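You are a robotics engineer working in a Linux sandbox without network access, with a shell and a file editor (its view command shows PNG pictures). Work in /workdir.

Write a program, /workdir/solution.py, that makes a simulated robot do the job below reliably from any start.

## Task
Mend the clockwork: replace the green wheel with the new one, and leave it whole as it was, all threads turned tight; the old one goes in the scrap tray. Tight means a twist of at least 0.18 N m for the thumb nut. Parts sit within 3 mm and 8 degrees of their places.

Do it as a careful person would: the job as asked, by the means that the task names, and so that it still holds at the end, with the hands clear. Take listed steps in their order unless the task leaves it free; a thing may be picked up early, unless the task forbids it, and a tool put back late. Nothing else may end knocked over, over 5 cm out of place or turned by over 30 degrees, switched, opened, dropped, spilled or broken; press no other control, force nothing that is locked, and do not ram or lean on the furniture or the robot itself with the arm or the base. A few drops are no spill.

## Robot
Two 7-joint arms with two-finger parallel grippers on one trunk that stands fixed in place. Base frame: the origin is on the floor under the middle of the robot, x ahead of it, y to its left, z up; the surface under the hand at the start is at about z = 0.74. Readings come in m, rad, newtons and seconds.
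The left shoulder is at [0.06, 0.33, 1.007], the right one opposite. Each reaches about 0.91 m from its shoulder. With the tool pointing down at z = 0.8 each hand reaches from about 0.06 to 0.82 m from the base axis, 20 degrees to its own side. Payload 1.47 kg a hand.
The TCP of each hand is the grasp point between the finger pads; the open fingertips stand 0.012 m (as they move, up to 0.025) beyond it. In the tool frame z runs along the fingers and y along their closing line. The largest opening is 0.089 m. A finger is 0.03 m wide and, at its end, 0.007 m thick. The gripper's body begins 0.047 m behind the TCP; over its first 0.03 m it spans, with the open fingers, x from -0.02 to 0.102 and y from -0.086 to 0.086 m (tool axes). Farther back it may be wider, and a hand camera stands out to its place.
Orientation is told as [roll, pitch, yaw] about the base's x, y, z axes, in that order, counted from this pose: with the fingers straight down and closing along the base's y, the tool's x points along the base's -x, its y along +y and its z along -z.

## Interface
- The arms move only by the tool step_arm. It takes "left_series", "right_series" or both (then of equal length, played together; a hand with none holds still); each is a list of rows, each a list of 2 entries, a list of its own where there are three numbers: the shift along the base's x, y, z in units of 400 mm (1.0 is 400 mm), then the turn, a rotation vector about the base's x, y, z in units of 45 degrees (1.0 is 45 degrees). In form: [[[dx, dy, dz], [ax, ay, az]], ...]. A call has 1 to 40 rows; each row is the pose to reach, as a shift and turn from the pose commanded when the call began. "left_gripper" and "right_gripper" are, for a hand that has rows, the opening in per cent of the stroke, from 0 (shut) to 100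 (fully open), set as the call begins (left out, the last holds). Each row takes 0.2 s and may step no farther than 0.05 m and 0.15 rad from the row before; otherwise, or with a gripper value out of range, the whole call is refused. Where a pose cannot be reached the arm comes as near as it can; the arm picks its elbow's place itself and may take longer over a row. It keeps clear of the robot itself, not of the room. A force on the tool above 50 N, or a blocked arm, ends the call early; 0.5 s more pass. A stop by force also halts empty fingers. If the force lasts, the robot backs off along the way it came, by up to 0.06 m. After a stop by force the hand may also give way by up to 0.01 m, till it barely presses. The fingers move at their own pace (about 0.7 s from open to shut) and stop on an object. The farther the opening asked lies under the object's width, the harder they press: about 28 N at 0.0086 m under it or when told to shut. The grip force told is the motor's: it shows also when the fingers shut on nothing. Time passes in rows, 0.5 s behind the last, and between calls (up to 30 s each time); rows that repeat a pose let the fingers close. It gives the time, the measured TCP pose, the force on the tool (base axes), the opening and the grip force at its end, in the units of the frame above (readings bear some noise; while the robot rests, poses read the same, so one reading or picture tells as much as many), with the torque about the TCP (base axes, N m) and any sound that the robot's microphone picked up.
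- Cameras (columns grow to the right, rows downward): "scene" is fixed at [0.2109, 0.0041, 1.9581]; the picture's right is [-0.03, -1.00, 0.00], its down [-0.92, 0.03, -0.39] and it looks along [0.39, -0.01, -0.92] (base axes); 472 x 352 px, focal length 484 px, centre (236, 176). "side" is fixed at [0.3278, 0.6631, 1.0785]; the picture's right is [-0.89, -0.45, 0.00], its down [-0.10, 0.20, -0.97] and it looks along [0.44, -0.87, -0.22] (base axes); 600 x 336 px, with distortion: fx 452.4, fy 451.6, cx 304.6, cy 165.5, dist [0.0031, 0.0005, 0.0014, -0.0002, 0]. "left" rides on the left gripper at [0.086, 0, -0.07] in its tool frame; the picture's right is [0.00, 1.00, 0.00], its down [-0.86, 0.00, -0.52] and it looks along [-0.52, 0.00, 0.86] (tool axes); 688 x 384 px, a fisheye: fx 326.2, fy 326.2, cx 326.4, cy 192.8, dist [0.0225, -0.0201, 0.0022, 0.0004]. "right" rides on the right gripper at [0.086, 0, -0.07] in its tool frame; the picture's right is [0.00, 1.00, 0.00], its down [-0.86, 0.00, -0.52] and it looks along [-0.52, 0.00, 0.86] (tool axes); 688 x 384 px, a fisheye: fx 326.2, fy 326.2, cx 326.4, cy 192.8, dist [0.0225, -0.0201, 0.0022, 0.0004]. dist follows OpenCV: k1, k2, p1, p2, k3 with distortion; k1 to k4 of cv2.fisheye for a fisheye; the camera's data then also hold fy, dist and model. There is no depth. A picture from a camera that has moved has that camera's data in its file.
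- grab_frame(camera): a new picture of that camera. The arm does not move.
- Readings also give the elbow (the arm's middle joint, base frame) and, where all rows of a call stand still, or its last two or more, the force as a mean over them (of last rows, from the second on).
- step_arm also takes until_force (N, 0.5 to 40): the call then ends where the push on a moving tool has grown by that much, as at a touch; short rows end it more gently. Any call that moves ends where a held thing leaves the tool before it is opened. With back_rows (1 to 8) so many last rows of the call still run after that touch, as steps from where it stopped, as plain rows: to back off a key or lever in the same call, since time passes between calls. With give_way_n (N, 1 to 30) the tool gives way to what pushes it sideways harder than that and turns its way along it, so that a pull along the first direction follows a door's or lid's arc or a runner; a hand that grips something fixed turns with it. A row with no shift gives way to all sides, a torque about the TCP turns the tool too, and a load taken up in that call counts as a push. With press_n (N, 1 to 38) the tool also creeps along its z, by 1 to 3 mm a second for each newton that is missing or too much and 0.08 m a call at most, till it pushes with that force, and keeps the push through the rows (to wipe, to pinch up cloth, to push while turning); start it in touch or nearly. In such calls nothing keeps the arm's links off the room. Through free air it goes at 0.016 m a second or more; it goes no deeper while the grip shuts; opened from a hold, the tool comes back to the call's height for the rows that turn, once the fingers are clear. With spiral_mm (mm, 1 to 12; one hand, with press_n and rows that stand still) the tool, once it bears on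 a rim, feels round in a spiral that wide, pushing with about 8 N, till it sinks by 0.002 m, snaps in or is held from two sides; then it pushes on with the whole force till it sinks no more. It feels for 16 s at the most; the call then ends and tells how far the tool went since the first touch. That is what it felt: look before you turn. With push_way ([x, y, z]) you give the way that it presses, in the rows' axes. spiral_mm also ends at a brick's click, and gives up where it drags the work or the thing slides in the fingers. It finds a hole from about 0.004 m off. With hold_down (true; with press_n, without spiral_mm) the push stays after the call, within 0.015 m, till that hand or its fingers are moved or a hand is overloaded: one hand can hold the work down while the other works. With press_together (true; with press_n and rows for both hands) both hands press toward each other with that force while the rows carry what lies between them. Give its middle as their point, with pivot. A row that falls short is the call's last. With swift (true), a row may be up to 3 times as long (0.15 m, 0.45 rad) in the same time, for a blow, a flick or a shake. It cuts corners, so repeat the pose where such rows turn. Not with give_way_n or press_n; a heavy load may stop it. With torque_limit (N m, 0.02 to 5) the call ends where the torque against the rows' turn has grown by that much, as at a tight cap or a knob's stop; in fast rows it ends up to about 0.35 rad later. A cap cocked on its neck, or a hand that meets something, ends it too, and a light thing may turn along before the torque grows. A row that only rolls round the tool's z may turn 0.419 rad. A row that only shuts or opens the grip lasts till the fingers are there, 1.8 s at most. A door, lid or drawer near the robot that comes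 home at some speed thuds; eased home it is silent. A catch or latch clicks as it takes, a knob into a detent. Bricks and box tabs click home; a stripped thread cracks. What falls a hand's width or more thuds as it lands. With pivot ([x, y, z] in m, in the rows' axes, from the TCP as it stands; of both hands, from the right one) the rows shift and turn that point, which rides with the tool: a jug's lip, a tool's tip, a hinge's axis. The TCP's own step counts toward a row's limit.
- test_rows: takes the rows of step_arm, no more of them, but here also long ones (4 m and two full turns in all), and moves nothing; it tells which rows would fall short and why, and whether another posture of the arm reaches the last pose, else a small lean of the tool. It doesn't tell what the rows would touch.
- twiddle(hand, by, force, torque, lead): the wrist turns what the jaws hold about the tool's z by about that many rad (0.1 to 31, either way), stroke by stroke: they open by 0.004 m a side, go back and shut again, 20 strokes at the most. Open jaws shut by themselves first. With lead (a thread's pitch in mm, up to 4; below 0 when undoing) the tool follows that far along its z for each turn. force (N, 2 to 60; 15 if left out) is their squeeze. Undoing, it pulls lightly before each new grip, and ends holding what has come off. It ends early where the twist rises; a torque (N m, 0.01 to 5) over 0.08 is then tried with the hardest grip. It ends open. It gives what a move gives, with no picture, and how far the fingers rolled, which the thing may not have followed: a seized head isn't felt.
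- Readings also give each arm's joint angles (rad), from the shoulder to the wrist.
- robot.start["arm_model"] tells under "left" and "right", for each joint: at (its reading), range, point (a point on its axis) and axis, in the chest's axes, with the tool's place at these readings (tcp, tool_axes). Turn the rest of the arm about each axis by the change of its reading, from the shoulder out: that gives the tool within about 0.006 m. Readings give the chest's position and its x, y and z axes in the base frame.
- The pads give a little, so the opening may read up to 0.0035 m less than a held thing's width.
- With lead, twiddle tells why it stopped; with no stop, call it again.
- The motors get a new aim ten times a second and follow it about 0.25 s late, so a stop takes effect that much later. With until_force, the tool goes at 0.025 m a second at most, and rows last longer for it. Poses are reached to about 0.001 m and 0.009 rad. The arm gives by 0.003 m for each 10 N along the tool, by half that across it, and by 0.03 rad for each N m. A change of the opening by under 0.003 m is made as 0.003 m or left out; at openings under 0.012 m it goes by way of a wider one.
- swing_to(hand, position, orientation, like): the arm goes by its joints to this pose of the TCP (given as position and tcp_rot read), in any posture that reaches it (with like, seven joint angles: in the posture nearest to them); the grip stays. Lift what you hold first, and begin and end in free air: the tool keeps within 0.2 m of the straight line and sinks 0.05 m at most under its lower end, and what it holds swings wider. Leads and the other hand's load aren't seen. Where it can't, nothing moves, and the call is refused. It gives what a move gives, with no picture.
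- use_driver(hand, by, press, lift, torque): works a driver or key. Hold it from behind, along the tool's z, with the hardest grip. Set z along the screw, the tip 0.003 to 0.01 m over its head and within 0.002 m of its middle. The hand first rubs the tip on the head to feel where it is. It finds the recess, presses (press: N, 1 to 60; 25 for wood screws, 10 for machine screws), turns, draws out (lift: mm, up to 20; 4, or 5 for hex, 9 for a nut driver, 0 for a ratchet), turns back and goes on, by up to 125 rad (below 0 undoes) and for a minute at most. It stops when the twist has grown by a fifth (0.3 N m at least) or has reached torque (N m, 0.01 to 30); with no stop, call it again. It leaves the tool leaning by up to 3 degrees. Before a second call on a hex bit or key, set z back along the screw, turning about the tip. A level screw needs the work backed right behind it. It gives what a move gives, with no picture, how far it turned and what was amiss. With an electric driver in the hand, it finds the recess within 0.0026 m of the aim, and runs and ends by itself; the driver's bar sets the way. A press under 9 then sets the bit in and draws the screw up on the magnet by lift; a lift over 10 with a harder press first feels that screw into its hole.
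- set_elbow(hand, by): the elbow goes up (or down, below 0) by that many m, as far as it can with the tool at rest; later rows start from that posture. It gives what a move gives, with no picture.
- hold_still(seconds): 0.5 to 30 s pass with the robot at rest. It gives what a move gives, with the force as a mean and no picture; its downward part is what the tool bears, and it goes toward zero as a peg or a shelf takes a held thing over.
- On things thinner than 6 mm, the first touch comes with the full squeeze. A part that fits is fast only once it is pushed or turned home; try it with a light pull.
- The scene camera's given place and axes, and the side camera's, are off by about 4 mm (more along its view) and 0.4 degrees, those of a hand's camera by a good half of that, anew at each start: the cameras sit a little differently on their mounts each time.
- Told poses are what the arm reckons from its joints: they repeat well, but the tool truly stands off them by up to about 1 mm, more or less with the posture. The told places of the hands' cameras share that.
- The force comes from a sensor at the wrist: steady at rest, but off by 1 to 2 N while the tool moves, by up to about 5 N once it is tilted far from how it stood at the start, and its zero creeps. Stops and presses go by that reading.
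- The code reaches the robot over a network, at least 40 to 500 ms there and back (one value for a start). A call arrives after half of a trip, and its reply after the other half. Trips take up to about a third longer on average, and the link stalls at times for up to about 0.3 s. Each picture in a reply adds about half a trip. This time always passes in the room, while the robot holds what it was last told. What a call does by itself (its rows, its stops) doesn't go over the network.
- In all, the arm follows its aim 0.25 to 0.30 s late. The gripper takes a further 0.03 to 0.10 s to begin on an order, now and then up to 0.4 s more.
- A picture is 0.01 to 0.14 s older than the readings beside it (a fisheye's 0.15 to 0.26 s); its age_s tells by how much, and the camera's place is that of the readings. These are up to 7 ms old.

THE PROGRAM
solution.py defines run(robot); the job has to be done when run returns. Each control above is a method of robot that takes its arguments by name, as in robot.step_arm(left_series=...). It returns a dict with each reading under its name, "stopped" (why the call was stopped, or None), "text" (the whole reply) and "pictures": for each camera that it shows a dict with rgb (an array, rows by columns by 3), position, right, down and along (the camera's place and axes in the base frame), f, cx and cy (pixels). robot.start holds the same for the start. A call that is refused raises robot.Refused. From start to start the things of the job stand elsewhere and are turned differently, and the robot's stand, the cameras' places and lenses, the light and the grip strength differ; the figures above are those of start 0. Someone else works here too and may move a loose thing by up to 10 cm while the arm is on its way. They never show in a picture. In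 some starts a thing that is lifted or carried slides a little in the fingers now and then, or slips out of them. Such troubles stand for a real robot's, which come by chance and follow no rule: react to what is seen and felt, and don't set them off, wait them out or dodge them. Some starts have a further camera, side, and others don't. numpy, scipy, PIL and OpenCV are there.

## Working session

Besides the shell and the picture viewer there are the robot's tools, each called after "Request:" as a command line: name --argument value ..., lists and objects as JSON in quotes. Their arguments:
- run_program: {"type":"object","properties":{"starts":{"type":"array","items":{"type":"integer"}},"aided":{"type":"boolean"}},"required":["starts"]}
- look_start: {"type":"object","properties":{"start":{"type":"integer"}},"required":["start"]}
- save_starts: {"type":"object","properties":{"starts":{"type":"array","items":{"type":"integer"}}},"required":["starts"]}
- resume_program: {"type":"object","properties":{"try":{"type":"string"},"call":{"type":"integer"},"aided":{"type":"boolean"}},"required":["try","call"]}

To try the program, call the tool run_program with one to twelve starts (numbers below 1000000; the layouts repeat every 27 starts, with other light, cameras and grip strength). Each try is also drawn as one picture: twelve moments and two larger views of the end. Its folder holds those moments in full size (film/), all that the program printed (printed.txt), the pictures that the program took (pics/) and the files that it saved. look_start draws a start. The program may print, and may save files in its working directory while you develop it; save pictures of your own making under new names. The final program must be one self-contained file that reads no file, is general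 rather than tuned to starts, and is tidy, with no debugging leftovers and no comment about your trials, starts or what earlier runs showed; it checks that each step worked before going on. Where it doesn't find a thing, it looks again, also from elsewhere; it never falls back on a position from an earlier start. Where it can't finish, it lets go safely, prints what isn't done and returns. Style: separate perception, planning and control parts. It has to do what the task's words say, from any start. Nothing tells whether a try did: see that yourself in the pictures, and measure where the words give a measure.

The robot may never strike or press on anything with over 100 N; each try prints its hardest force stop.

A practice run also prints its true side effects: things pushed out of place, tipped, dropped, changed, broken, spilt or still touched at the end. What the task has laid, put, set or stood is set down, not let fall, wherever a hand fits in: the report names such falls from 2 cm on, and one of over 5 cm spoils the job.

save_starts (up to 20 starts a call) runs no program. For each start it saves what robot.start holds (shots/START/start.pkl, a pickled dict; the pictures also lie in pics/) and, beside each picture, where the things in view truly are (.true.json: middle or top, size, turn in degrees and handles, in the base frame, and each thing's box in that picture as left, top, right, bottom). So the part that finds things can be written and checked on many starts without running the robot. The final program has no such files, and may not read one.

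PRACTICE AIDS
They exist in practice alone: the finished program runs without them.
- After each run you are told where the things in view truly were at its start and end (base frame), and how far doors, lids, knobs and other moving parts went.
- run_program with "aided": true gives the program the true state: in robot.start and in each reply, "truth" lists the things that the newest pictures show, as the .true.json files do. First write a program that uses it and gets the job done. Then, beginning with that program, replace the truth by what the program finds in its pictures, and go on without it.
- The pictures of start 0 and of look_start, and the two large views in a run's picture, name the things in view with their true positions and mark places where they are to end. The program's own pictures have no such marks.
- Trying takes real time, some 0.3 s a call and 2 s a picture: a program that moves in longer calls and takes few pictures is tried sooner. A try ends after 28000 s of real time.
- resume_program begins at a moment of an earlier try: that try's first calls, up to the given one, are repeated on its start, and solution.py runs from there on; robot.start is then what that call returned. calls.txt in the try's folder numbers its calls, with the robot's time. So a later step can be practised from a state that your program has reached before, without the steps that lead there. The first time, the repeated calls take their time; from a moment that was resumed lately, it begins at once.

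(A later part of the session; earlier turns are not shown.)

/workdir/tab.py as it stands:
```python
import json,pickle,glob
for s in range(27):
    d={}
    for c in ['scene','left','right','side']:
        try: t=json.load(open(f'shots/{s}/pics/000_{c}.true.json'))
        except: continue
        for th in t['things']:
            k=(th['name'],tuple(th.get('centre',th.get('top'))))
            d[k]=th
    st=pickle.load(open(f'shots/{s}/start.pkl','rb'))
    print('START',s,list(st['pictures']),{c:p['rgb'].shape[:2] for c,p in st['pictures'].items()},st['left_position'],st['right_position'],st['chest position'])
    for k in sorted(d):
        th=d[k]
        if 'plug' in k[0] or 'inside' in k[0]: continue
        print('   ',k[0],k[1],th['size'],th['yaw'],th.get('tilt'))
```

View /workdir/m1.png

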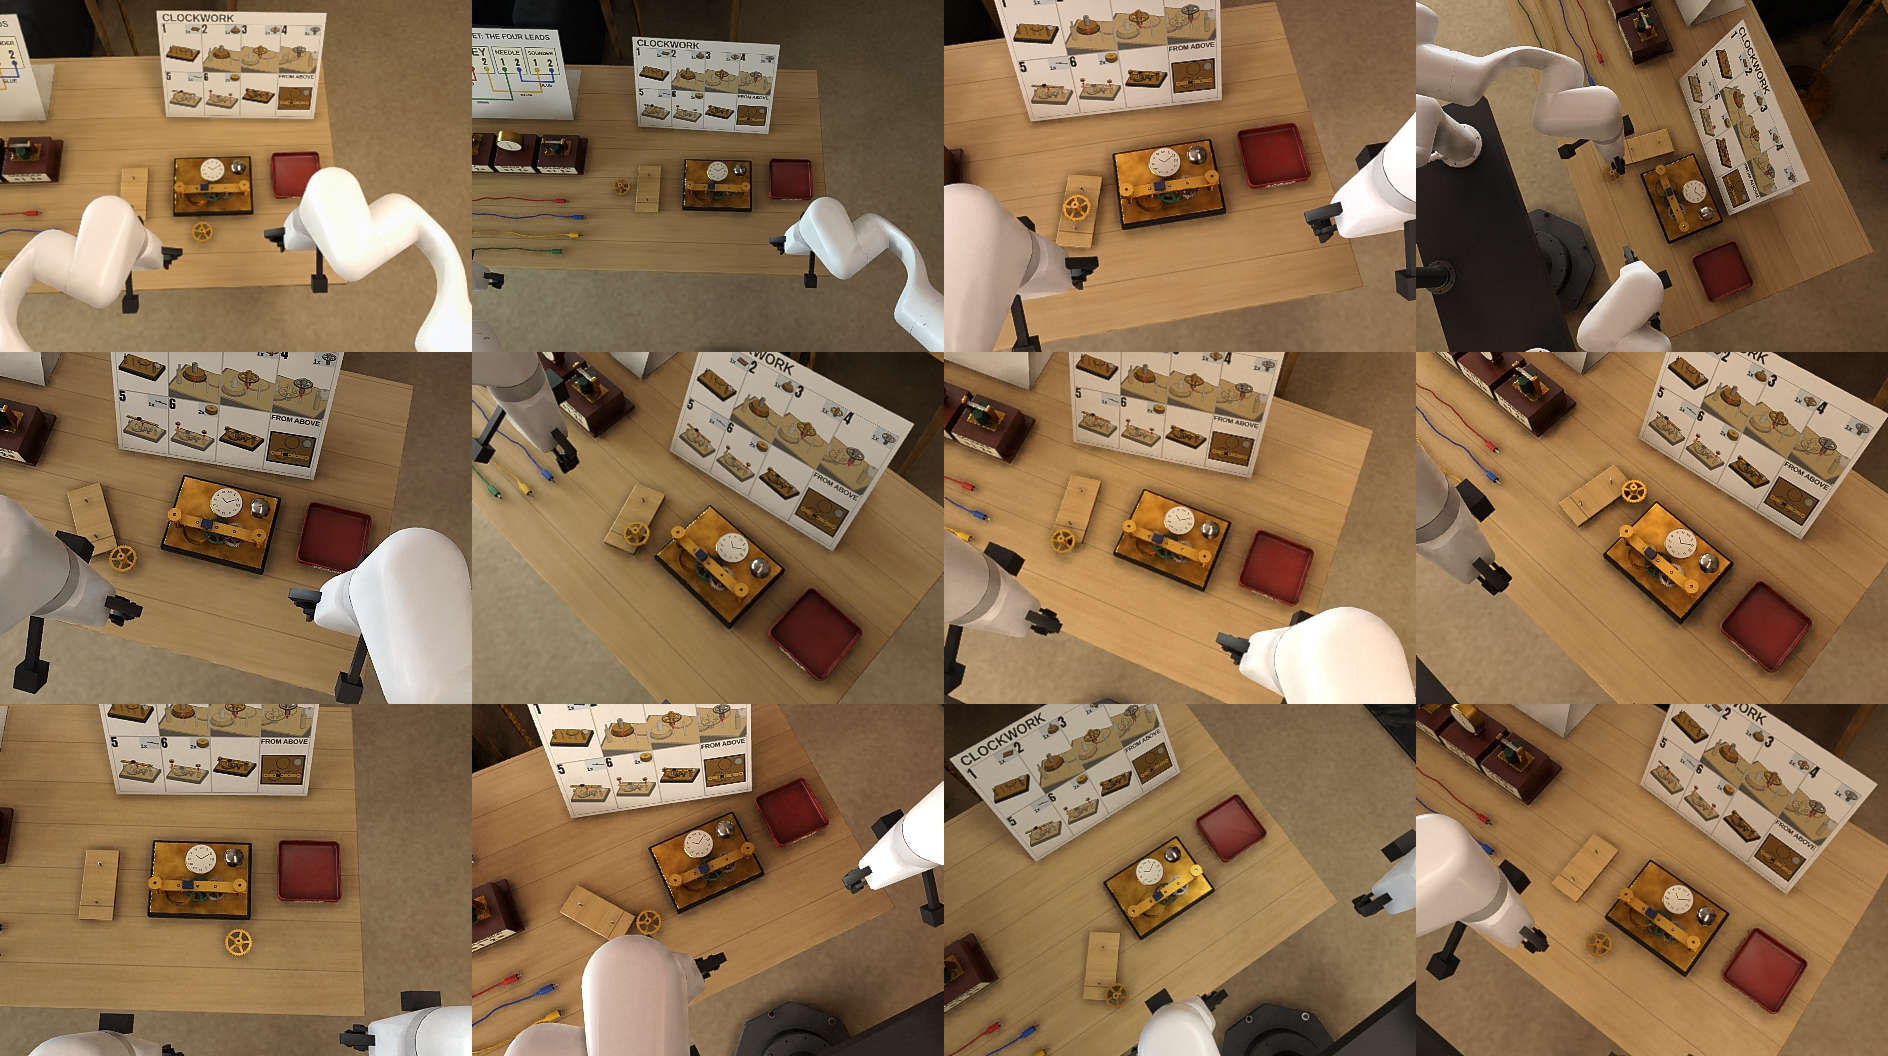

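View /workdir/m2.png

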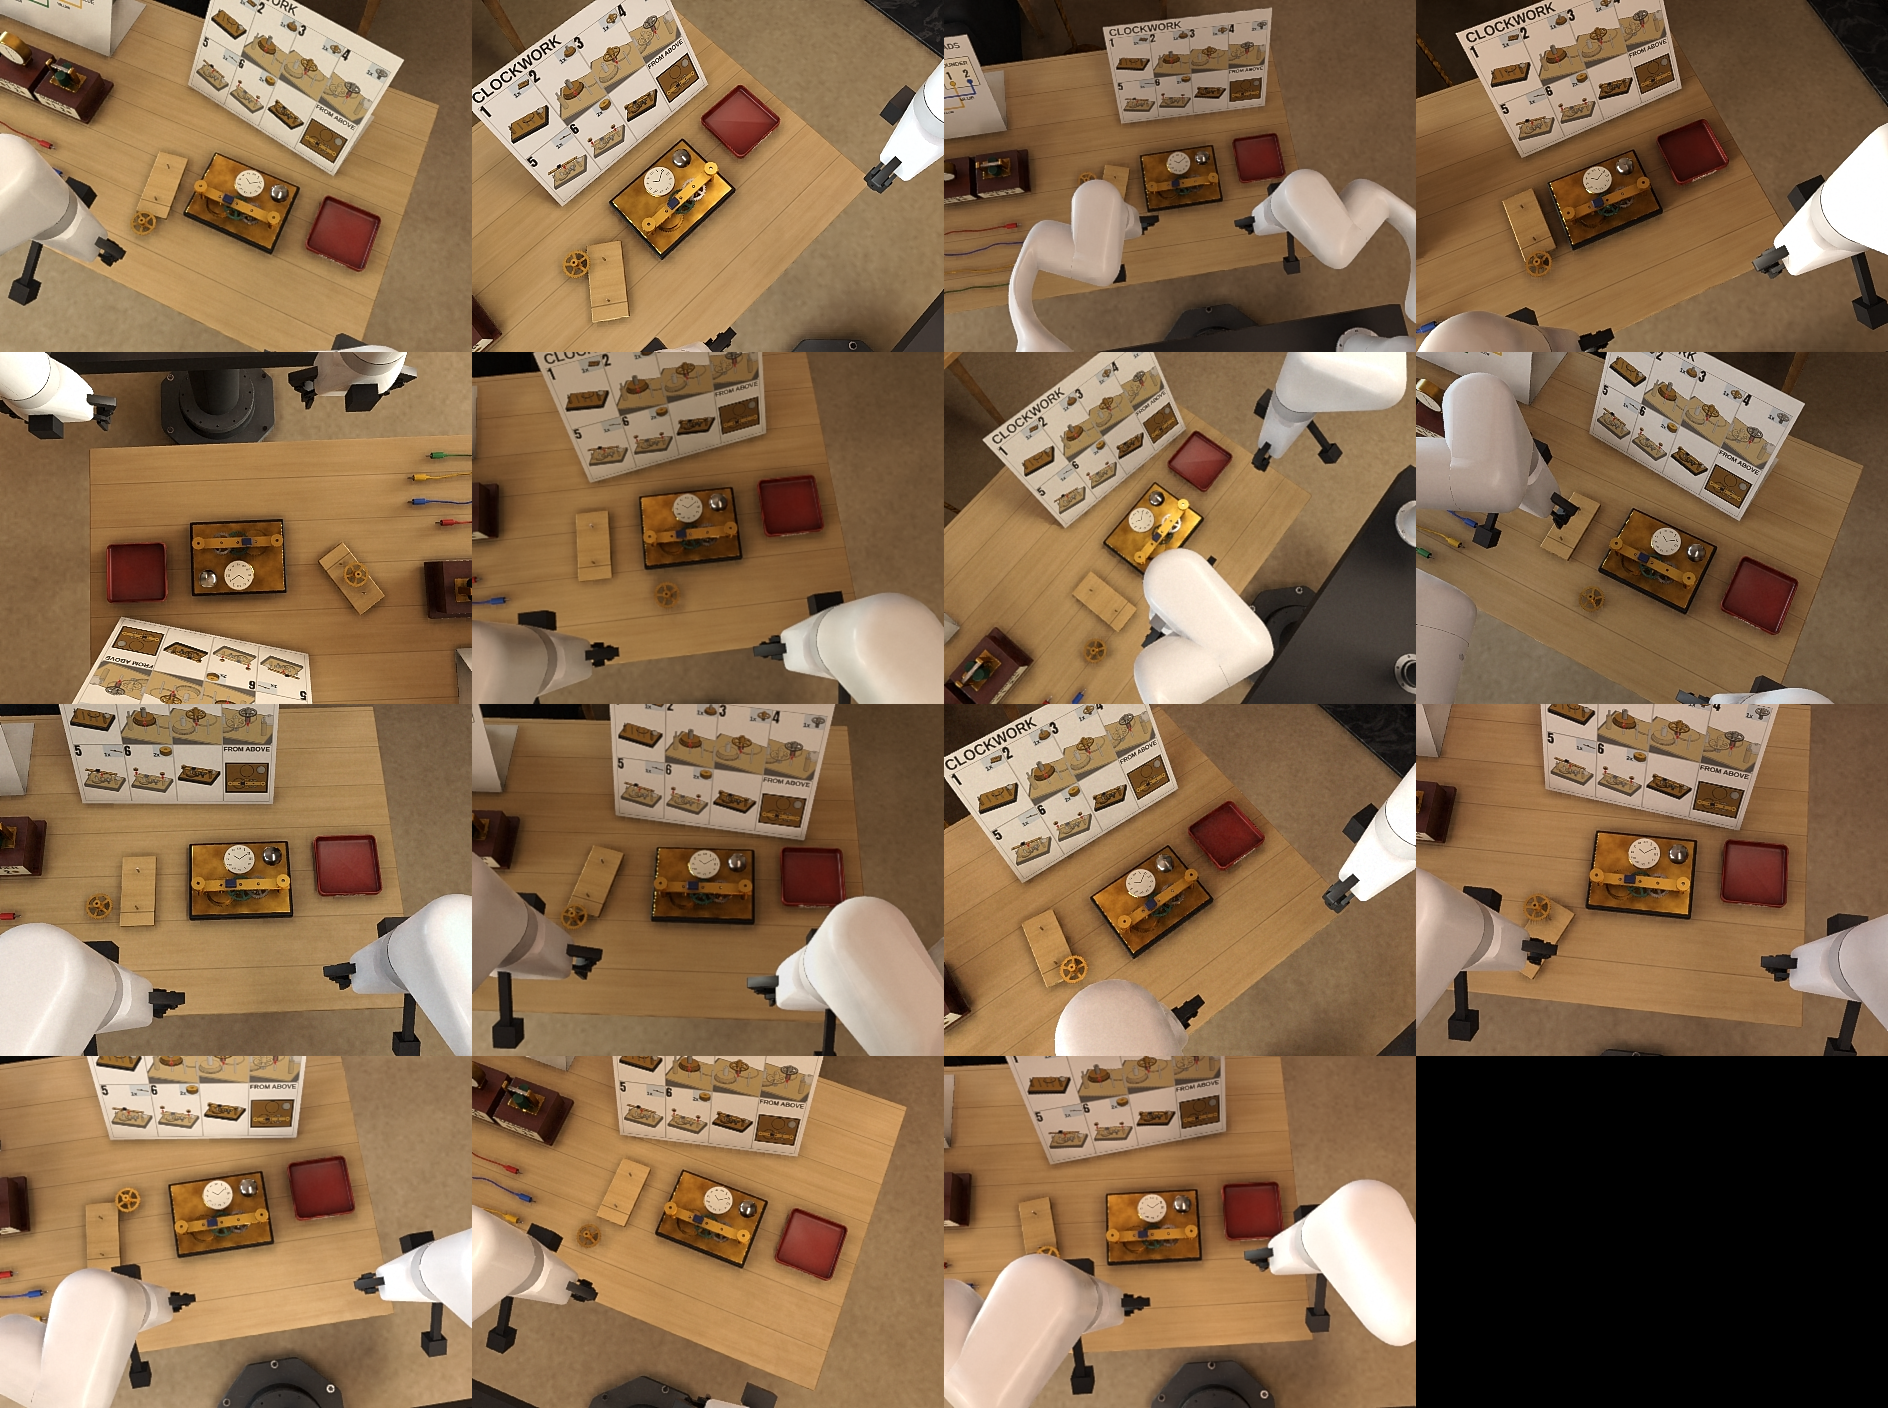

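View /workdir/m3.png

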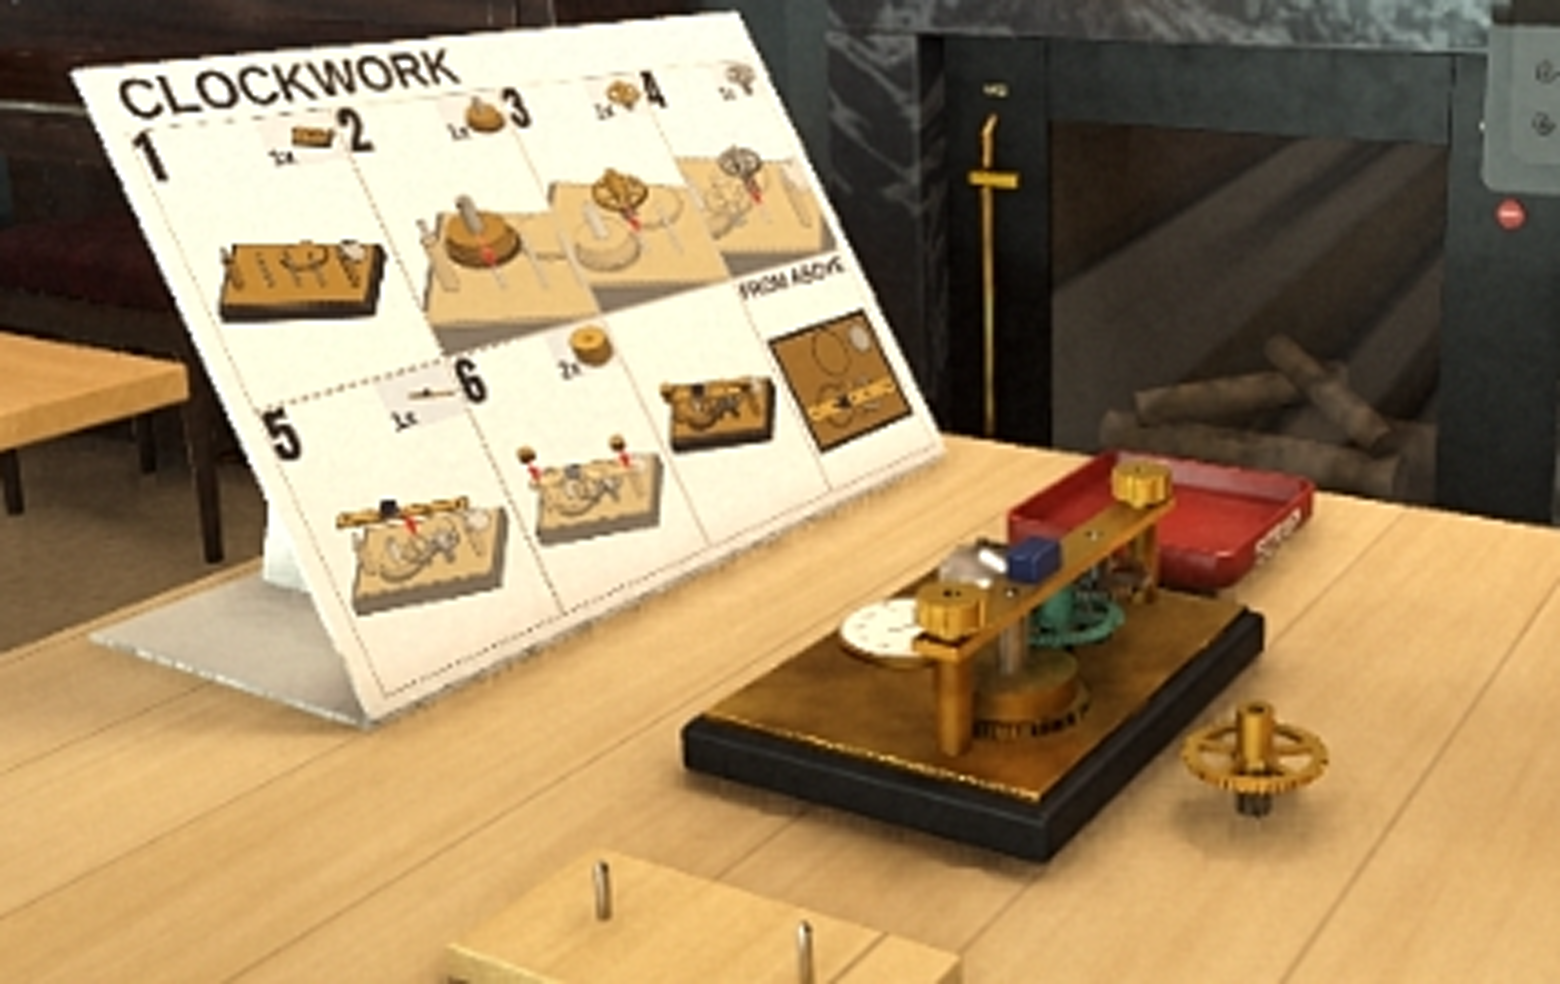

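```bash
cd /workdir; python3 tab.py | tail -n +229
```

```text
    clock bridge (0.655, -0.045, 0.817) [0.188, 0.02, 0.018] -90.0 0
    clock frame (0.685, -0.045, 0.782) [0.21, 0.164, 0.084] -90.0 0
    green wheel (0.655, -0.045, 0.786) [0.052, 0.052, 0.041] -90.0 0
    new wheel (0.604, 0.212, 0.76) [0.052, 0.052, 0.041] 78.0 0
    scrap tray (0.71, -0.27, 0.751) [0.13, 0.13, 0.022] -90.0 0
    spring barrel (0.655, -0.007, 0.786) [0.06, 0.06, 0.041] -90.0 0
    steel wheel (0.655, -0.079, 0.786) [0.046, 0.046, 0.041] -90.0 0
    thumb nut (0.655, -0.126, 0.82) [0.026, 0.026, 0.015] -90.0 0
    thumb nut (0.655, 0.036, 0.82) [0.026, 0.026, 0.015] -90.0 0
    wheel stand (0.69, 0.181, 0.756) [0.07, 0.15, 0.032] -105.0 0
START 22 ['scene', 'right', 'left', 'side'] {'scene': (352, 472), 'right': (384, 688), 'left': (384, 688), 'side': (336, 600)} [0.4256, 0.1814, 1.0768] [0.4247, -0.1848, 1.0778] [0.0001, -0.0, 1.007]
    clock bridge (0.655, 0.005, 0.817) [0.188, 0.02, 0.018] -90.0 0
    green wheel (0.655, 0.005, 0.786) [0.052, 0.052, 0.041] -90.0 0
    new wheel (0.652, 0.215, 0.772) [0.052, 0.052, 0.041] -100.0 0
    scrap tray (0.71, -0.22, 0.751) [0.13, 0.13, 0.022] -90.0 0
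    spring barrel (0.655, 0.043, 0.786) [0.06, 0.06, 0.041] -90.0 0
    steel wheel (0.655, -0.029, 0.786) [0.046, 0.046, 0.041] -90.0 0
    thumb nut (0.655, -0.076, 0.82) [0.026, 0.026, 0.015] -90.0 0
    thumb nut (0.655, 0.086, 0.82) [0.026, 0.026, 0.015] -90.0 0
START 23 ['scene', 'right', 'left', 'side'] {'scene': (352, 472), 'right': (384, 688), 'left': (384, 688), 'side': (336, 600)} [0.4341, 0.1608, 1.0642] [0.4453, -0.2482, 1.0638] [0.0001, -0.0, 1.0069]
    clock bridge (0.605, 0.005, 0.817) [0.188, 0.02, 0.018] -90.0 0
    clock frame (0.635, 0.005, 0.782) [0.21, 0.164, 0.084] -90.0 0
    green wheel (0.605, 0.005, 0.786) [0.052, 0.052, 0.041] -90.0 0
    new wheel (0.543, 0.2, 0.772) [0.052, 0.052, 0.041] 166.0 0
    scrap tray (0.66, -0.22, 0.751) [0.13, 0.13, 0.022] -90.0 0
    spring barrel (0.605, 0.043, 0.786) [0.06, 0.06, 0.041] -90.0 0
    steel wheel (0.605, -0.029, 0.786) [0.046, 0.046, 0.041] -90.0 0
    thumb nut (0.605, -0.076, 0.82) [0.026, 0.026, 0.015] -90.0 0
    thumb nut (0.605, 0.086, 0.82) [0.026, 0.026, 0.015] -90.0 0
    wheel stand (0.488, 0.193, 0.756) [0.07, 0.15, 0.032] -115.0 0
START 24 ['scene', 'right', 'left', 'side'] {'scene': (352, 472), 'right': (384, 688), 'left': (384, 688), 'side': (336, 600)} [0.4533, 0.2427, 0.9878] [0.4368, -0.1531, 1.0025] [-0.0, 0.0001, 1.007]
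    clock bridge (0.605, 0.105, 0.817) [0.188, 0.02, 0.018] -90.0 0
    clock frame (0.635, 0.105, 0.782) [0.21, 0.164, 0.084] -90.0 0
    green wheel (0.605, 0.105, 0.786) [0.052, 0.052, 0.041] -90.0 0
    new wheel (0.694, 0.299, 0.76) [0.052, 0.052, 0.041] -101.0 0
    scrap tray (0.66, -0.12, 0.751) [0.13, 0.13, 0.022] -90.0 0
    spring barrel (0.605, 0.143, 0.786) [0.06, 0.06, 0.041] -90.0 0
    steel wheel (0.605, 0.071, 0.786) [0.046, 0.046, 0.041] -90.0 0
    thumb nut (0.605, 0.024, 0.82) [0.026, 0.026, 0.015] -90.0 0
    thumb nut (0.605, 0.186, 0.82) [0.026, 0.026, 0.015] -90.0 0
    wheel stand (0.624, 0.364, 0.756) [0.07, 0.15, 0.032] -94.0 0
START 25 ['scene', 'right', 'left', 'side'] {'scene': (352, 472), 'right': (384, 688), 'left': (384, 688), 'side': (336, 600)} [0.4347, 0.1578, 1.0538] [0.3568, -0.1618, 1.0937] [0.0001, -0.0, 1.0069]
    clock bridge (0.655, 0.005, 0.817) [0.188, 0.02, 0.018] -90.0 0
    clock frame (0.685, 0.005, 0.782) [0.21, 0.164, 0.084] -90.0 0
    green wheel (0.655, 0.005, 0.786) [0.052, 0.052, 0.041] -90.0 0
    new wheel (0.545, 0.241, 0.76) [0.052, 0.052, 0.041] 30.0 0
    spring barrel (0.655, 0.043, 0.786) [0.06, 0.06, 0.041] -90.0 0
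    steel wheel (0.655, -0.029, 0.786) [0.046, 0.046, 0.041] -90.0 0
    thumb nut (0.655, -0.076, 0.82) [0.026, 0.026, 0.015] -90.0 0
    thumb nut (0.655, 0.086, 0.82) [0.026, 0.026, 0.015] -90.0 0
    wheel stand (0.67, 0.215, 0.756) [0.07, 0.15, 0.032] -90.0 0
START 26 ['scene', 'right', 'left', 'side'] {'scene': (352, 472), 'right': (384, 688), 'left': (384, 688), 'side': (336, 600)} [0.4, 0.232, 1.0519] [0.457, -0.0712, 1.0374] [-0.0, -0.0, 1.0071]
    clock bridge (0.555, 0.155, 0.817) [0.188, 0.02, 0.018] -90.0 0
    clock frame (0.585, 0.155, 0.782) [0.21, 0.164, 0.084] -90.0 0
    green wheel (0.555, 0.155, 0.786) [0.052, 0.052, 0.041] -90.0 0
    new wheel (0.523, 0.384, 0.772) [0.052, 0.052, 0.041] -99.0 0
    scrap tray (0.61, -0.07, 0.751) [0.13, 0.13, 0.022] -90.0 0
    spring barrel (0.555, 0.193, 0.786) [0.06, 0.06, 0.041] -90.0 0
    steel wheel (0.555, 0.121, 0.786) [0.046, 0.046, 0.041] -90.0 0
    thumb nut (0.555, 0.074, 0.82) [0.026, 0.026, 0.015] -90.0 0
    thumb nut (0.555, 0.236, 0.82) [0.026, 0.026, 0.015] -90.0 0
    wheel stand (0.59, 0.412, 0.756) [0.07, 0.15, 0.032] -81.0 0
```

```bash
mkdir -p /workdir/dev; cd /workdir; cat > dev/base.py <<'E'
import numpy as np, cv2, pickle, json
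from scipy.spatial.transform import Rotation as Rot
R0=np.diag([-1.,1,-1])
def rot(roll=0,pitch=0,yaw=0): return Rot.from_euler('xyz',[roll,pitch,yaw]).as_matrix()@R0
class Arm:
    def __init__(s,robot,side):
        s.r=robot; s.side=side; s.last=robot.start; s.sync()
    def sync(s):
        s.p=s.pos(); s.R=s.ori()
    def pos(s): return np.array(s.last[s.side+'_position'])
    def ori(s): return rot(*s.last[s.side+'_tcp_rot'])
    def g(s,k): return s.last[s.side+'_'+k]
    def show(s,tag=''):
        l=s.last
        print(tag,'t',l['t'],'p',s.g('position'),'rot',s.g('tcp_rot'),'F',s.g('wrist_force'),'M',s.g('moment'),'op',s.g('opening'),'gf',s.g('gripper_force'),'stop',l['stopped'],'pics',list(l.get('pictures',{})))
    def move(s,p=None,R=None,grip=None,step=0.04,rstep=0.14,hold=0,**kw):
        p=s.p if p is None else np.array(p,float); R=s.R if R is None else R
        d=p-s.p; rv=Rot.from_matrix(R@s.R.T).as_rotvec()
        n=max(1,int(np.ceil(max(np.linalg.norm(d)/step,np.linalg.norm(rv)/rstep))))
        rows=[[list(d*k/n/0.4),list(rv*k/n/(np.pi/4))] for k in range(1,n+1)]
        rows+= [rows[-1]]*hold
        a={s.side+'_series':rows}
        if grip is not None: a[s.side+'_gripper']=grip
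        s.last=s.r.step_arm(**a,**kw)
        s.p=p;s.R=R
        if s.last['stopped']: s.sync()
        return s.last
    def pic(s,name,cam=None):
        cam=cam or s.side
        r=s.r.grab_frame(camera=cam); p=r['pictures'][cam]
        pickle.dump(dict(pic=p,pos=s.pos(),R=s.ori(),opening=s.g('opening'),truth=r.get('truth')),open(name+'.pkl','wb'))
        cv2.imwrite(name+'.png',p['rgb'][...,::-1]); return p
def truth(r,name): 
    return [t for t in r['truth'] if t['name']==name]
E
cat > dev/e1.py <<'E'
def run(robot):
    L=Arm(robot,'left')
    print(robot.start['truth'])
    g=np.array([0.655,0.055,0.0])
    r=L.move(g+[0,0,0.95],rot(),hold=2); L.show(); print(r['text']); print(r.keys())
    L.pic('a0')
    r=L.move(g+[0,0,0.87],hold=2); L.show(); L.pic('a1')
    r=L.move(g+[0.05,0,0.87],hold=2); L.show(); L.pic('a2')
    r=L.move(g+[0.0,0.081,0.86],hold=2); L.show(); L.pic('a3')
    r=L.move(g+[0.0,-0.081,0.86],hold=2); L.show(); L.pic('a4')
    r=L.move(g+[-0.03,-0.02,0.86],rot(0,-0.45,0),hold=2); L.show(); L.pic('a5')
    r=L.move(g+[0,0,0.9],rot(0,0,0),hold=2,grip=0); L.show(); L.pic('a6')
    r=L.move(g+[0,0,0.9],rot(0,0,0),hold=4,grip=30); L.show(); L.pic('a7')
    r=L.move(g+[0,0,0.88],rot(0,0,1.57),hold=2,grip=100); L.show(); L.pic('a8')
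    r=L.move(g+[0,0,0.88],rot(0,0,3.0),hold=2,grip=100); L.show(); L.pic('a9')
    r=L.move([0.556,0.083,0.88],rot(0,0,0),hold=2,grip=100); L.show()
    r=L.move([0.556,0.083,0.80],rot(0,0,0),hold=2,grip=100); L.show(); L.pic('a10')
    r=L.move([0.556,0.083,0.88],rot(0,0,0),hold=2,grip=100); L.show()
    r=L.move([0.67,0.265,0.88],rot(0,0,0),hold=2,grip=100); L.show()
    r=L.move([0.67,0.265,0.82],rot(0,0,0),hold=2,grip=100); L.show(); L.pic('a11')
    r=L.move([0.67,0.265,0.92],rot(0,0,0),hold=2,grip=100); L.show()
E
cat dev/base.py dev/e1.py > solution.py
```

```text
(no output)
```

Request:
run_program --starts '[0]' --aided true

```text
start 0: the program ran to its end; ended at 36 s after 28 calls; force stops 0; side effects: none; picture: runs/003_start0/film.png
truly, at the start (base frame, m): spring barrel middle [0.655, 0.093, 0.786], turned -90.0 degrees; new wheel middle [0.556, 0.083, 0.76], turned -66.0 degrees; steel wheel middle [0.655, 0.021, 0.786], turned -90.0 degrees; clock bridge middle [0.655, 0.055, 0.817], turned -90.0 degrees; thumb nut middle [0.655, 0.136, 0.82], turned -90.0 degrees; thumb nut middle [0.655, -0.026, 0.82], turned -90.0 degrees; green wheel middle [0.655, 0.055, 0.786], turned -90.0 degrees; scrap tray inside top [0.71, -0.17, 0.744], turned -90.0 degrees; wheel stand middle [0.67, 0.265, 0.756], turned -90.0 degrees; clock frame middle [0.685, 0.055, 0.782], turned -90.0 degrees; yellow plug middle [0.519, 0.472, 0.747], turned -180.0 degrees; scrap tray middle [0.71, -0.17, 0.751], turned -90.0 degrees; blue plug middle [0.574, 0.467, 0.747], turned -180.0 degrees; green plug middle [0.469, 0.517, 0.747], turned -180.0 degrees
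truly, at the end (base frame, m): spring barrel middle [0.655, 0.093, 0.786], turned -90.0 degrees; new wheel middle [0.556, 0.083, 0.76], turned -66.0 degrees; steel wheel middle [0.655, 0.021, 0.786], turned -90.0 degrees; clock bridge middle [0.655, 0.055, 0.817], turned -90.0 degrees; thumb nut middle [0.655, 0.136, 0.82], turned -90.0 degrees; thumb nut middle [0.655, -0.026, 0.82], turned -90.0 degrees; green wheel middle [0.655, 0.055, 0.786], turned -90.0 degrees; scrap tray inside top [0.71, -0.17, 0.744], turned -90.0 degrees; wheel stand middle [0.67, 0.265, 0.756], turned -90.0 degrees; clock frame middle [0.685, 0.055, 0.782], turned -90.0 degrees; blue plug middle [0.574, 0.467, 0.747], turned -180.0 degrees; yellow plug middle [0.519, 0.472, 0.747], turned -180.0 degrees; red plug middle [0.624, 0.527, 0.747], turned -180.0 degrees; green plug middle [0.469, 0.517, 0.747], turned -180.0 degrees; scrap tray middle [0.71, -0.17, 0.751], turned -90.0 degrees; clock leaflet middle [0.99, -0.028, 0.873], turned -93.0 degrees
0], [0.0, 0.0, 1.0]]
dict_keys(['stopped', 'text', 't', 'left_position', 'left_tcp_rot', 'left_wrist_force', 'left_mean force', 'left_moment', 'left_opening', 'left_gripper_force', 'left_joint angles', 'left_elbow', 'right_position', 'right_tcp_rot', 'right_wrist_force', 'right_mean force', 'right_moment', 'right_opening', 'right_gripper_force', 'right_joint angles', 'right_elbow', "left joints allow a turn about the tool's z of", 'chest position', 'chest axes', 'truth', 'pictures'])
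 t 4.0 p [0.6545, 0.0553, 0.8697] rot [0.0, 0.0, 0.0] F [0.0, -0.1, 0.0] M [0.03, -0.01, 0.01] op 0.0889 gf 0.0 stop None pics []
 t 5.5 p [0.7051, 0.0548, 0.8699] rot [0.0, 0.0, 0.0] F [-0.2, 0.0, 0.2] M [0.0, -0.02, 0.0] op 0.0889 gf 0.1 stop None pics []
 t 7.2 p [0.6548, 0.1363, 0.8595] rot [0.0, 0.0, 0.0] F [-0.2, -0.1, 0.0] M [0.02, -0.02, -0.01] op 0.0889 gf 0.0 stop None pics []
 t 9.4 p [0.6548, -0.0261, 0.8598] rot [0.0, 0.0, 0.0] F [-0.2, -0.2, -0.1] M [0.03, -0.02, -0.01] op 0.0889 gf 0.0 stop None pics []
 t 11.3 p [0.6246, 0.0348, 0.86] rot [-0.002, -0.445, 0.002] F [-0.1, 0.2, 0.1] M [-0.02, -0.01, -0.02] op 0.0889 gf 0.1 stop None pics []
 t 13.2 p [0.6551, 0.0547, 0.8997] rot [0.002, -0.002, -0.001] F [0.0, -0.2, 0.0] M [0.04, 0.01, 0.0] op 0.0 gf 22.1 stop None pics []
 t 15.4 p [0.6551, 0.0547, 0.8996] rot [0.002, -0.002, -0.001] F [0.0, -0.2, 0.0] M [0.02, 0.01, 0.0] op 0.027 gf 0.0 stop None pics []
 t 18.9 p [0.6545, 0.0548, 0.8801] rot [0.001, 0.0, 1.572] F [-0.1, 0.0, 0.1] M [0.01, 0.0, -0.01] op 0.0889 gf 0.0 stop None pics []
 t 22.2 p [0.6546, 0.0549, 0.8798] rot [0.004, 0.003, 2.998] F [-0.3, 0.0, 0.1] M [0.0, -0.04, -0.01] op 0.0889 gf 0.1 stop None pics []
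 t 27.8 p [0.556, 0.0826, 0.8799] rot [0.0, 0.0, 0.002] F [-0.1, -0.3, -0.1] M [0.04, 0.0, 0.0] op 0.0889 gf 0.1 stop None pics []
 t 29.2 p [0.5554, 0.083, 0.7998] rot [0.0, 0.0, 0.002] F [-0.2, -0.1, 0.0] M [0.03, -0.01, 0.0] op 0.0889 gf 0.0 stop None pics []
 t 30.7 p [0.5554, 0.083, 0.8799] rot [-0.002, 0.0, 0.002] F [-0.1, -0.2, -0.1] M [0.03, -0.02, 0.0] op 0.0889 gf 0.0 stop None pics []
 t 33.0 p [0.6704, 0.2649, 0.8799] rot [-0.002, 0.0, 0.002] F [-0.3, -0.1, 0.1] M [0.01, -0.03, -0.01] op 0.0889 gf 0.2 stop None pics []
 t 34.4 p [0.6695, 0.2653, 0.82] rot [-0.002, 0.0, 0.002] F [-0.2, 0.0, 0.2] M [0.0, -0.02, 0.01] op 0.0889 gf 0.1 stop None pics []
 t 36.1 p [0.6702, 0.2643, 0.9204] rot [-0.002, 0.0, 0.002] F [-0.1, 0.0, -0.1] M [0.01, -0.02, 0.0] op 0.0889 gf 0.0 stop None pics []
```

```bash
cd /workdir; ls runs/003_start0 runs/003_start0/pics; head -c 6000 runs/003_start0/printed.txt | cut -c1-3000; cat runs/003_start0/calls.txt | cut -c1-200 | head
cat > mont.py <<'E'
import sys,cv2,numpy as np
out=sys.argv[1]; cols=int(sys.argv[2]); sc=float(sys.argv[3]); fs=sys.argv[4:]
ims=[cv2.imread(f) for f in fs]
h=max(i.shape[0] for i in ims);w=max(i.shape[1] for i in ims)
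o=[]
for f,i in zip(fs,ims):
    c=np.zeros((h,w,3),np.uint8);c[:i.shape[0],:i.shape[1]]=i
    c=cv2.resize(c,None,fx=sc,fy=sc,interpolation=cv2.INTER_CUBIC if sc>1 else cv2.INTER_AREA)
    cv2.putText(c,f[-28:],(5,15),0,0.5,(0,255,0),1);o.append(c)
while len(o)%cols:o.append(o[0]*0)
cv2.imwrite(out,np.vstack([np.hstack(o[i:i+cols]) for i in range(0,len(o),cols)]))
E
```

```text
runs/003_start0:
a0.pkl
a0.png
a1.pkl
a1.png
a10.pkl
a10.png
a11.pkl
a11.png
a2.pkl
a2.png
a3.pkl
a3.png
a4.pkl
a4.png
a5.pkl
a5.png
a6.pkl
a6.png
a7.pkl
a7.png
a8.pkl
a8.png
a9.pkl
a9.png
calls.txt
film
film.png
pics
printed.txt
solution.py

runs/003_start0/pics:
000_left.json
000_left.png
000_right.json
000_right.png
000_scene.json
000_scene.png
000_side.json
000_side.png
002_left.json
002_left.png
004_left.json
004_left.png
007_left.json
007_left.png
009_left.json
009_left.png
011_left.json
011_left.png
014_left.json
014_left.png
016_left.json
016_left.png
018_left.json
018_left.png
021_left.json
021_left.png
023_left.json
023_left.png
027_left.json
027_left.png
032_left.json
032_left.png
[{'name': 'spring barrel', 'centre': [0.655, 0.093, 0.786], 'size': [0.06, 0.06, 0.041], 'yaw': -90.0, 'tilt': 0, 'foot_top_z': [0.766, 0.807]}, {'name': 'new wheel', 'centre': [0.556, 0.083, 0.76], 'size': [0.052, 0.052, 0.041], 'yaw': -66.0, 'tilt': 0, 'foot_top_z': [0.74, 0.781]}, {'name': 'steel wheel', 'centre': [0.655, 0.021, 0.786], 'size': [0.046, 0.046, 0.041], 'yaw': -90.0, 'tilt': 0, 'foot_top_z': [0.766, 0.807]}, {'name': 'clock bridge', 'centre': [0.655, 0.055, 0.817], 'size': [0.188, 0.02, 0.018], 'yaw': -90.0, 'tilt': 0, 'foot_top_z': [0.808, 0.826]}, {'name': 'thumb nut', 'centre': [0.655, 0.136, 0.82], 'size': [0.026, 0.026, 0.015], 'yaw': -90.0, 'tilt': 0, 'foot_top_z': [0.813, 0.828]}, {'name':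 'thumb nut', 'centre': [0.655, -0.026, 0.82], 'size': [0.026, 0.026, 0.015], 'yaw': -90.0, 'tilt': 0, 'foot_top_z': [0.813, 0.828]}, {'name': 'green wheel', 'centre': [0.655, 0.055, 0.786], 'size': [0.052, 0.052, 0.041], 'yaw': -90.0, 'tilt': 0, 'foot_top_z': [0.766, 0.807]}, {'name': 'scrap tray inside', 'top': [0.71, -0.17, 0.744], 'size': [0.12, 0.12], 'yaw': -90.0}, {'name': 'wheel stand', 'centre': [0.67, 0.265, 0.756], 'size': [0.07, 0.15, 0.032], 'yaw': -90.0, 'tilt': 0, 'foot_top_z': [0.74, 0.772]}, {'name': 'clock frame', 'centre': [0.685, 0.055, 0.782], 'size': [0.21, 0.164, 0.084], 'yaw': -90.0, 'tilt': 0, 'foot_top_z': [0.74, 0.824]}, {'name': 'yellow plug', 'centre': [0.519, 0.472, 0.747], 'size': [0.014, 0.014, 0.05], 'yaw': -180.0, 'tilt': 90, 'foot_top_z': [0.739, 0.755]}, {'name': 'scrap tray', 'centre': [0.71, -0.17, 0.751], 'size': [0.13, 0.13, 0.022], 'yaw': -90.0, 'tilt': 0, 'foot_top_z': [0.74, 0.762]}, {'name': 'blue plug', 'centre': [0.574, 0.467, 0.747], 'size': [0.014, 0.014, 0.05], 'yaw': -180.0, 'tilt': 90, 'foot_top_z': [0.739, 0.755]}, {'name': 'green plug', 'centre': [0.469, 0.517, 0.747], 'size': [0.014, 0.014, 0.05], 'yaw': -180.0, 'tilt': 90, 'foot_top_z': [0.739, 0.755]}]
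 t 2.4 p [0.6548, 0.0551, 0.9501] rot [0.0, 0.0, 0.0] F [-0.3, 0.2, 0.2] M [-0.02, -0.05, -0.01] op 0.0889 gf 0.1 stop None pics []
t: 2.4
left_position: [0.6548, 0.0551, 0.9501]
left_tcp_rot: [0.0, 0.0, 0.0]
left_wrist_force: [-0.3, 0.2, 0.2]
left_mean force: [0.16, -0.18, 0.01]
left_moment: [-0.02, -0.05, -0.01]
left_opening: 0.0889
left_gripper_force: 0.1
left_joint angles: [0.562, 0.707, -0.218, 1.098, 0.145, 1.351, -2.777]
left_elbow: [0.26, 0.2171, 1.1971]
right_position: [0.4431, -0.135, 1.0599]
right_tcp_rot: [0.0, 0.0, -0.002]
right_wrist_force: [0.4, 0.3, 0.1]
right_mean force: [0.21, 0.28, 0.05]
right_moment: [-0.06, 0.07, 0.0]
right_opening: 0.0889
right_gripper_force: 0.1
right_joint angles: [0.979, -0.19, -0.459, 1.957, -0.086, 1.356, -2.595]
right_elbow: [0.074, -0.351, 1.304]
left joints allow a turn about the tool's z of: [0.349, -6.109]
chest position: [-0.0001, -0.0001, 1.0068]
chest axes: [[1.0, 0.0, 0.0], [0.0, 1.0, 0.0], [0.0, 0.0, 1.0]]
dict_keys(['stopped', 'text', 't', 'left_position', 'left_tcp_rot', 'left_wrist_force', 'left_mean force', 'left_moment', 'left_opening', 'left_gripper_force', 'left_joint angles', 'left_elbow', 'right_position', 'right_tcp_rot', 'right_wrist_force', 'right_mean force', 'right_moment', 'right_opening', 'right_gripper_force', 'right_joint angles', 'right_elbow', "left joints allow a turn about the tool's z of", 'chest position', 'chest axes', 'truth', 'pictures'])
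 t 4.0 p [0.6545, 0.0553, 0.8697] rot [0.0, 0.0, 0.0] F [0.0, -0.1, 0.0] M [0.03, -0.01, 0.01] op 0.0889 gf 0.0 stop None pics []
 t 5.5 p [0.7051, 0.0548, 0.8699] rot [0.0, 0.0, 0.0] F [-0.2, 0.0, 0.2] M [0.0, -0.02, 0.0] op 0.0889 gf 0.1 stop None pics []
 t 7.2 p [0.6548, 0.1363, 0.8595] rot [0.0, 0.0, 0.0] F [-0.2, -0.1, 0.0] M [0.02, -0.02, -0.01] op 0.0889 gf 0.0 stop None pics []
 t 9.4 p [0.6548, -0.0261, 0.8598] rot [0.0, 0.0, 0.0] F [-0.2, -0.2, -0.1] M [0.03, -0.02, -0.01] op 0.0889 gf 0.0 stop None pics []
 t 11.3 p [0.6246, 0.0348, 0.86] rot [-0.002, -0.445, 0.002] F [-0.1, 0.2, 0.1] M [-0.02, -0.01, -0.02] op 0.0889 gf 0.1 stop None pics []
 t 13.2 p [0.6551, 0.0547, 0.8997] rot [0.002, -0.002, -0.001] F [0.0, -0.2, 0.0] M [0.04, 0.01, 0.0] op 0.0 gf 22.1 stop None pics []
 t 15.4 p [0.6551, 0.0547, 0.8996] rot [0.002, -0.002, -0.001] F [0.0, -0.2, 0.0] M [0.02, 0.01, 0.0] op 0.027 gf 0.0 stop None pics []
 t 18.9 p [0.6545, 0.0548, 0.8801] rot [0.001, 0.0, 1.572] F [-0.1, 0.0, 0.1] M [0.01, 0.0, -0.01] op 0.0889 gf 0.0 stop None pics []
 t 22.2 p [0.6546, 0.0549, 0.8798] rot [0.004, 0.003, 2.998] F [-0.3, 0.0, 0.1] M [0.0, -0.04, -0.01] op 0.0889 gf 0.1 stop None pics []
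 t 27.8 p [0.556, 0.0826, 0.8799] rot [0.0, 0.0, 0.002] F [-0.1, -0.3, -0.1] M [0.04, 0.0, 0.0] op 0.0889 gf 0.1 stop None pics []
 t 29.2 p [0.5554, 0.083, 0.7998] rot [0.0, 0.0, 0.002] F [-0.2, -0.1, 0.0] M [0.03, -0.01, 0.0] op 0.0889 gf 0.0 stop None pics []
 t 30.7 p [0.5554, 0.083, 0.8799] rot [-0.002, 0.0, 0.002] F [-0.1, -0.2, -0.1] M [0.03, -0.02, 0.0] op 0.0889 gf 0.0 stop None pics []
 t 33.0 p [0.6704, 0.2649, 0.8799] rot [-0.002, 0.0, 0.002] F [-0.3, -0.1, 0.1] M [0.01, -0.03, -0.01] op 0.0889 gf 0.2 stop None pics []
 t 34.4 p [0.6695, 0.2653, 0.82] rot [-0.002, 0.0, 0.002] F [-0.2, 0.0, 0.2] M [0.0, -0.02, 0.01] op 0.0889 gf 0.1 stop None pics []
 t 36.1 p [0.6702, 0.2643, 0.9204] rot [-0.002, 0.0, 0.002] F [-0.1, 0.0, -0.1] M [0.01, -0.02, 0.0] op 0.0889 gf 0.0 stop None pics []
1 2.4 s step_arm
2 2.5 s grab_frame
3 4.0 s step_arm
4 4.0 s grab_frame
5 5.5 s step_arm
6 5.6 s grab_frame
7 7.2 s step_arm
8 7.3 s grab_frame
9 9.4 s step_arm
10 9.4 s grab_frame
```

```bash
cd /workdir/runs/003_start0; python3 ../../mont.py ../../m1.png 2 1.4 a0.png a1.png a2.png a3.png a4.png a5.png;  python3 ../../mont.py ../../m2.png 2 1.4 a6.png a7.png a8.png a9.png a10.png a11.png
```

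```text
(no output)
```

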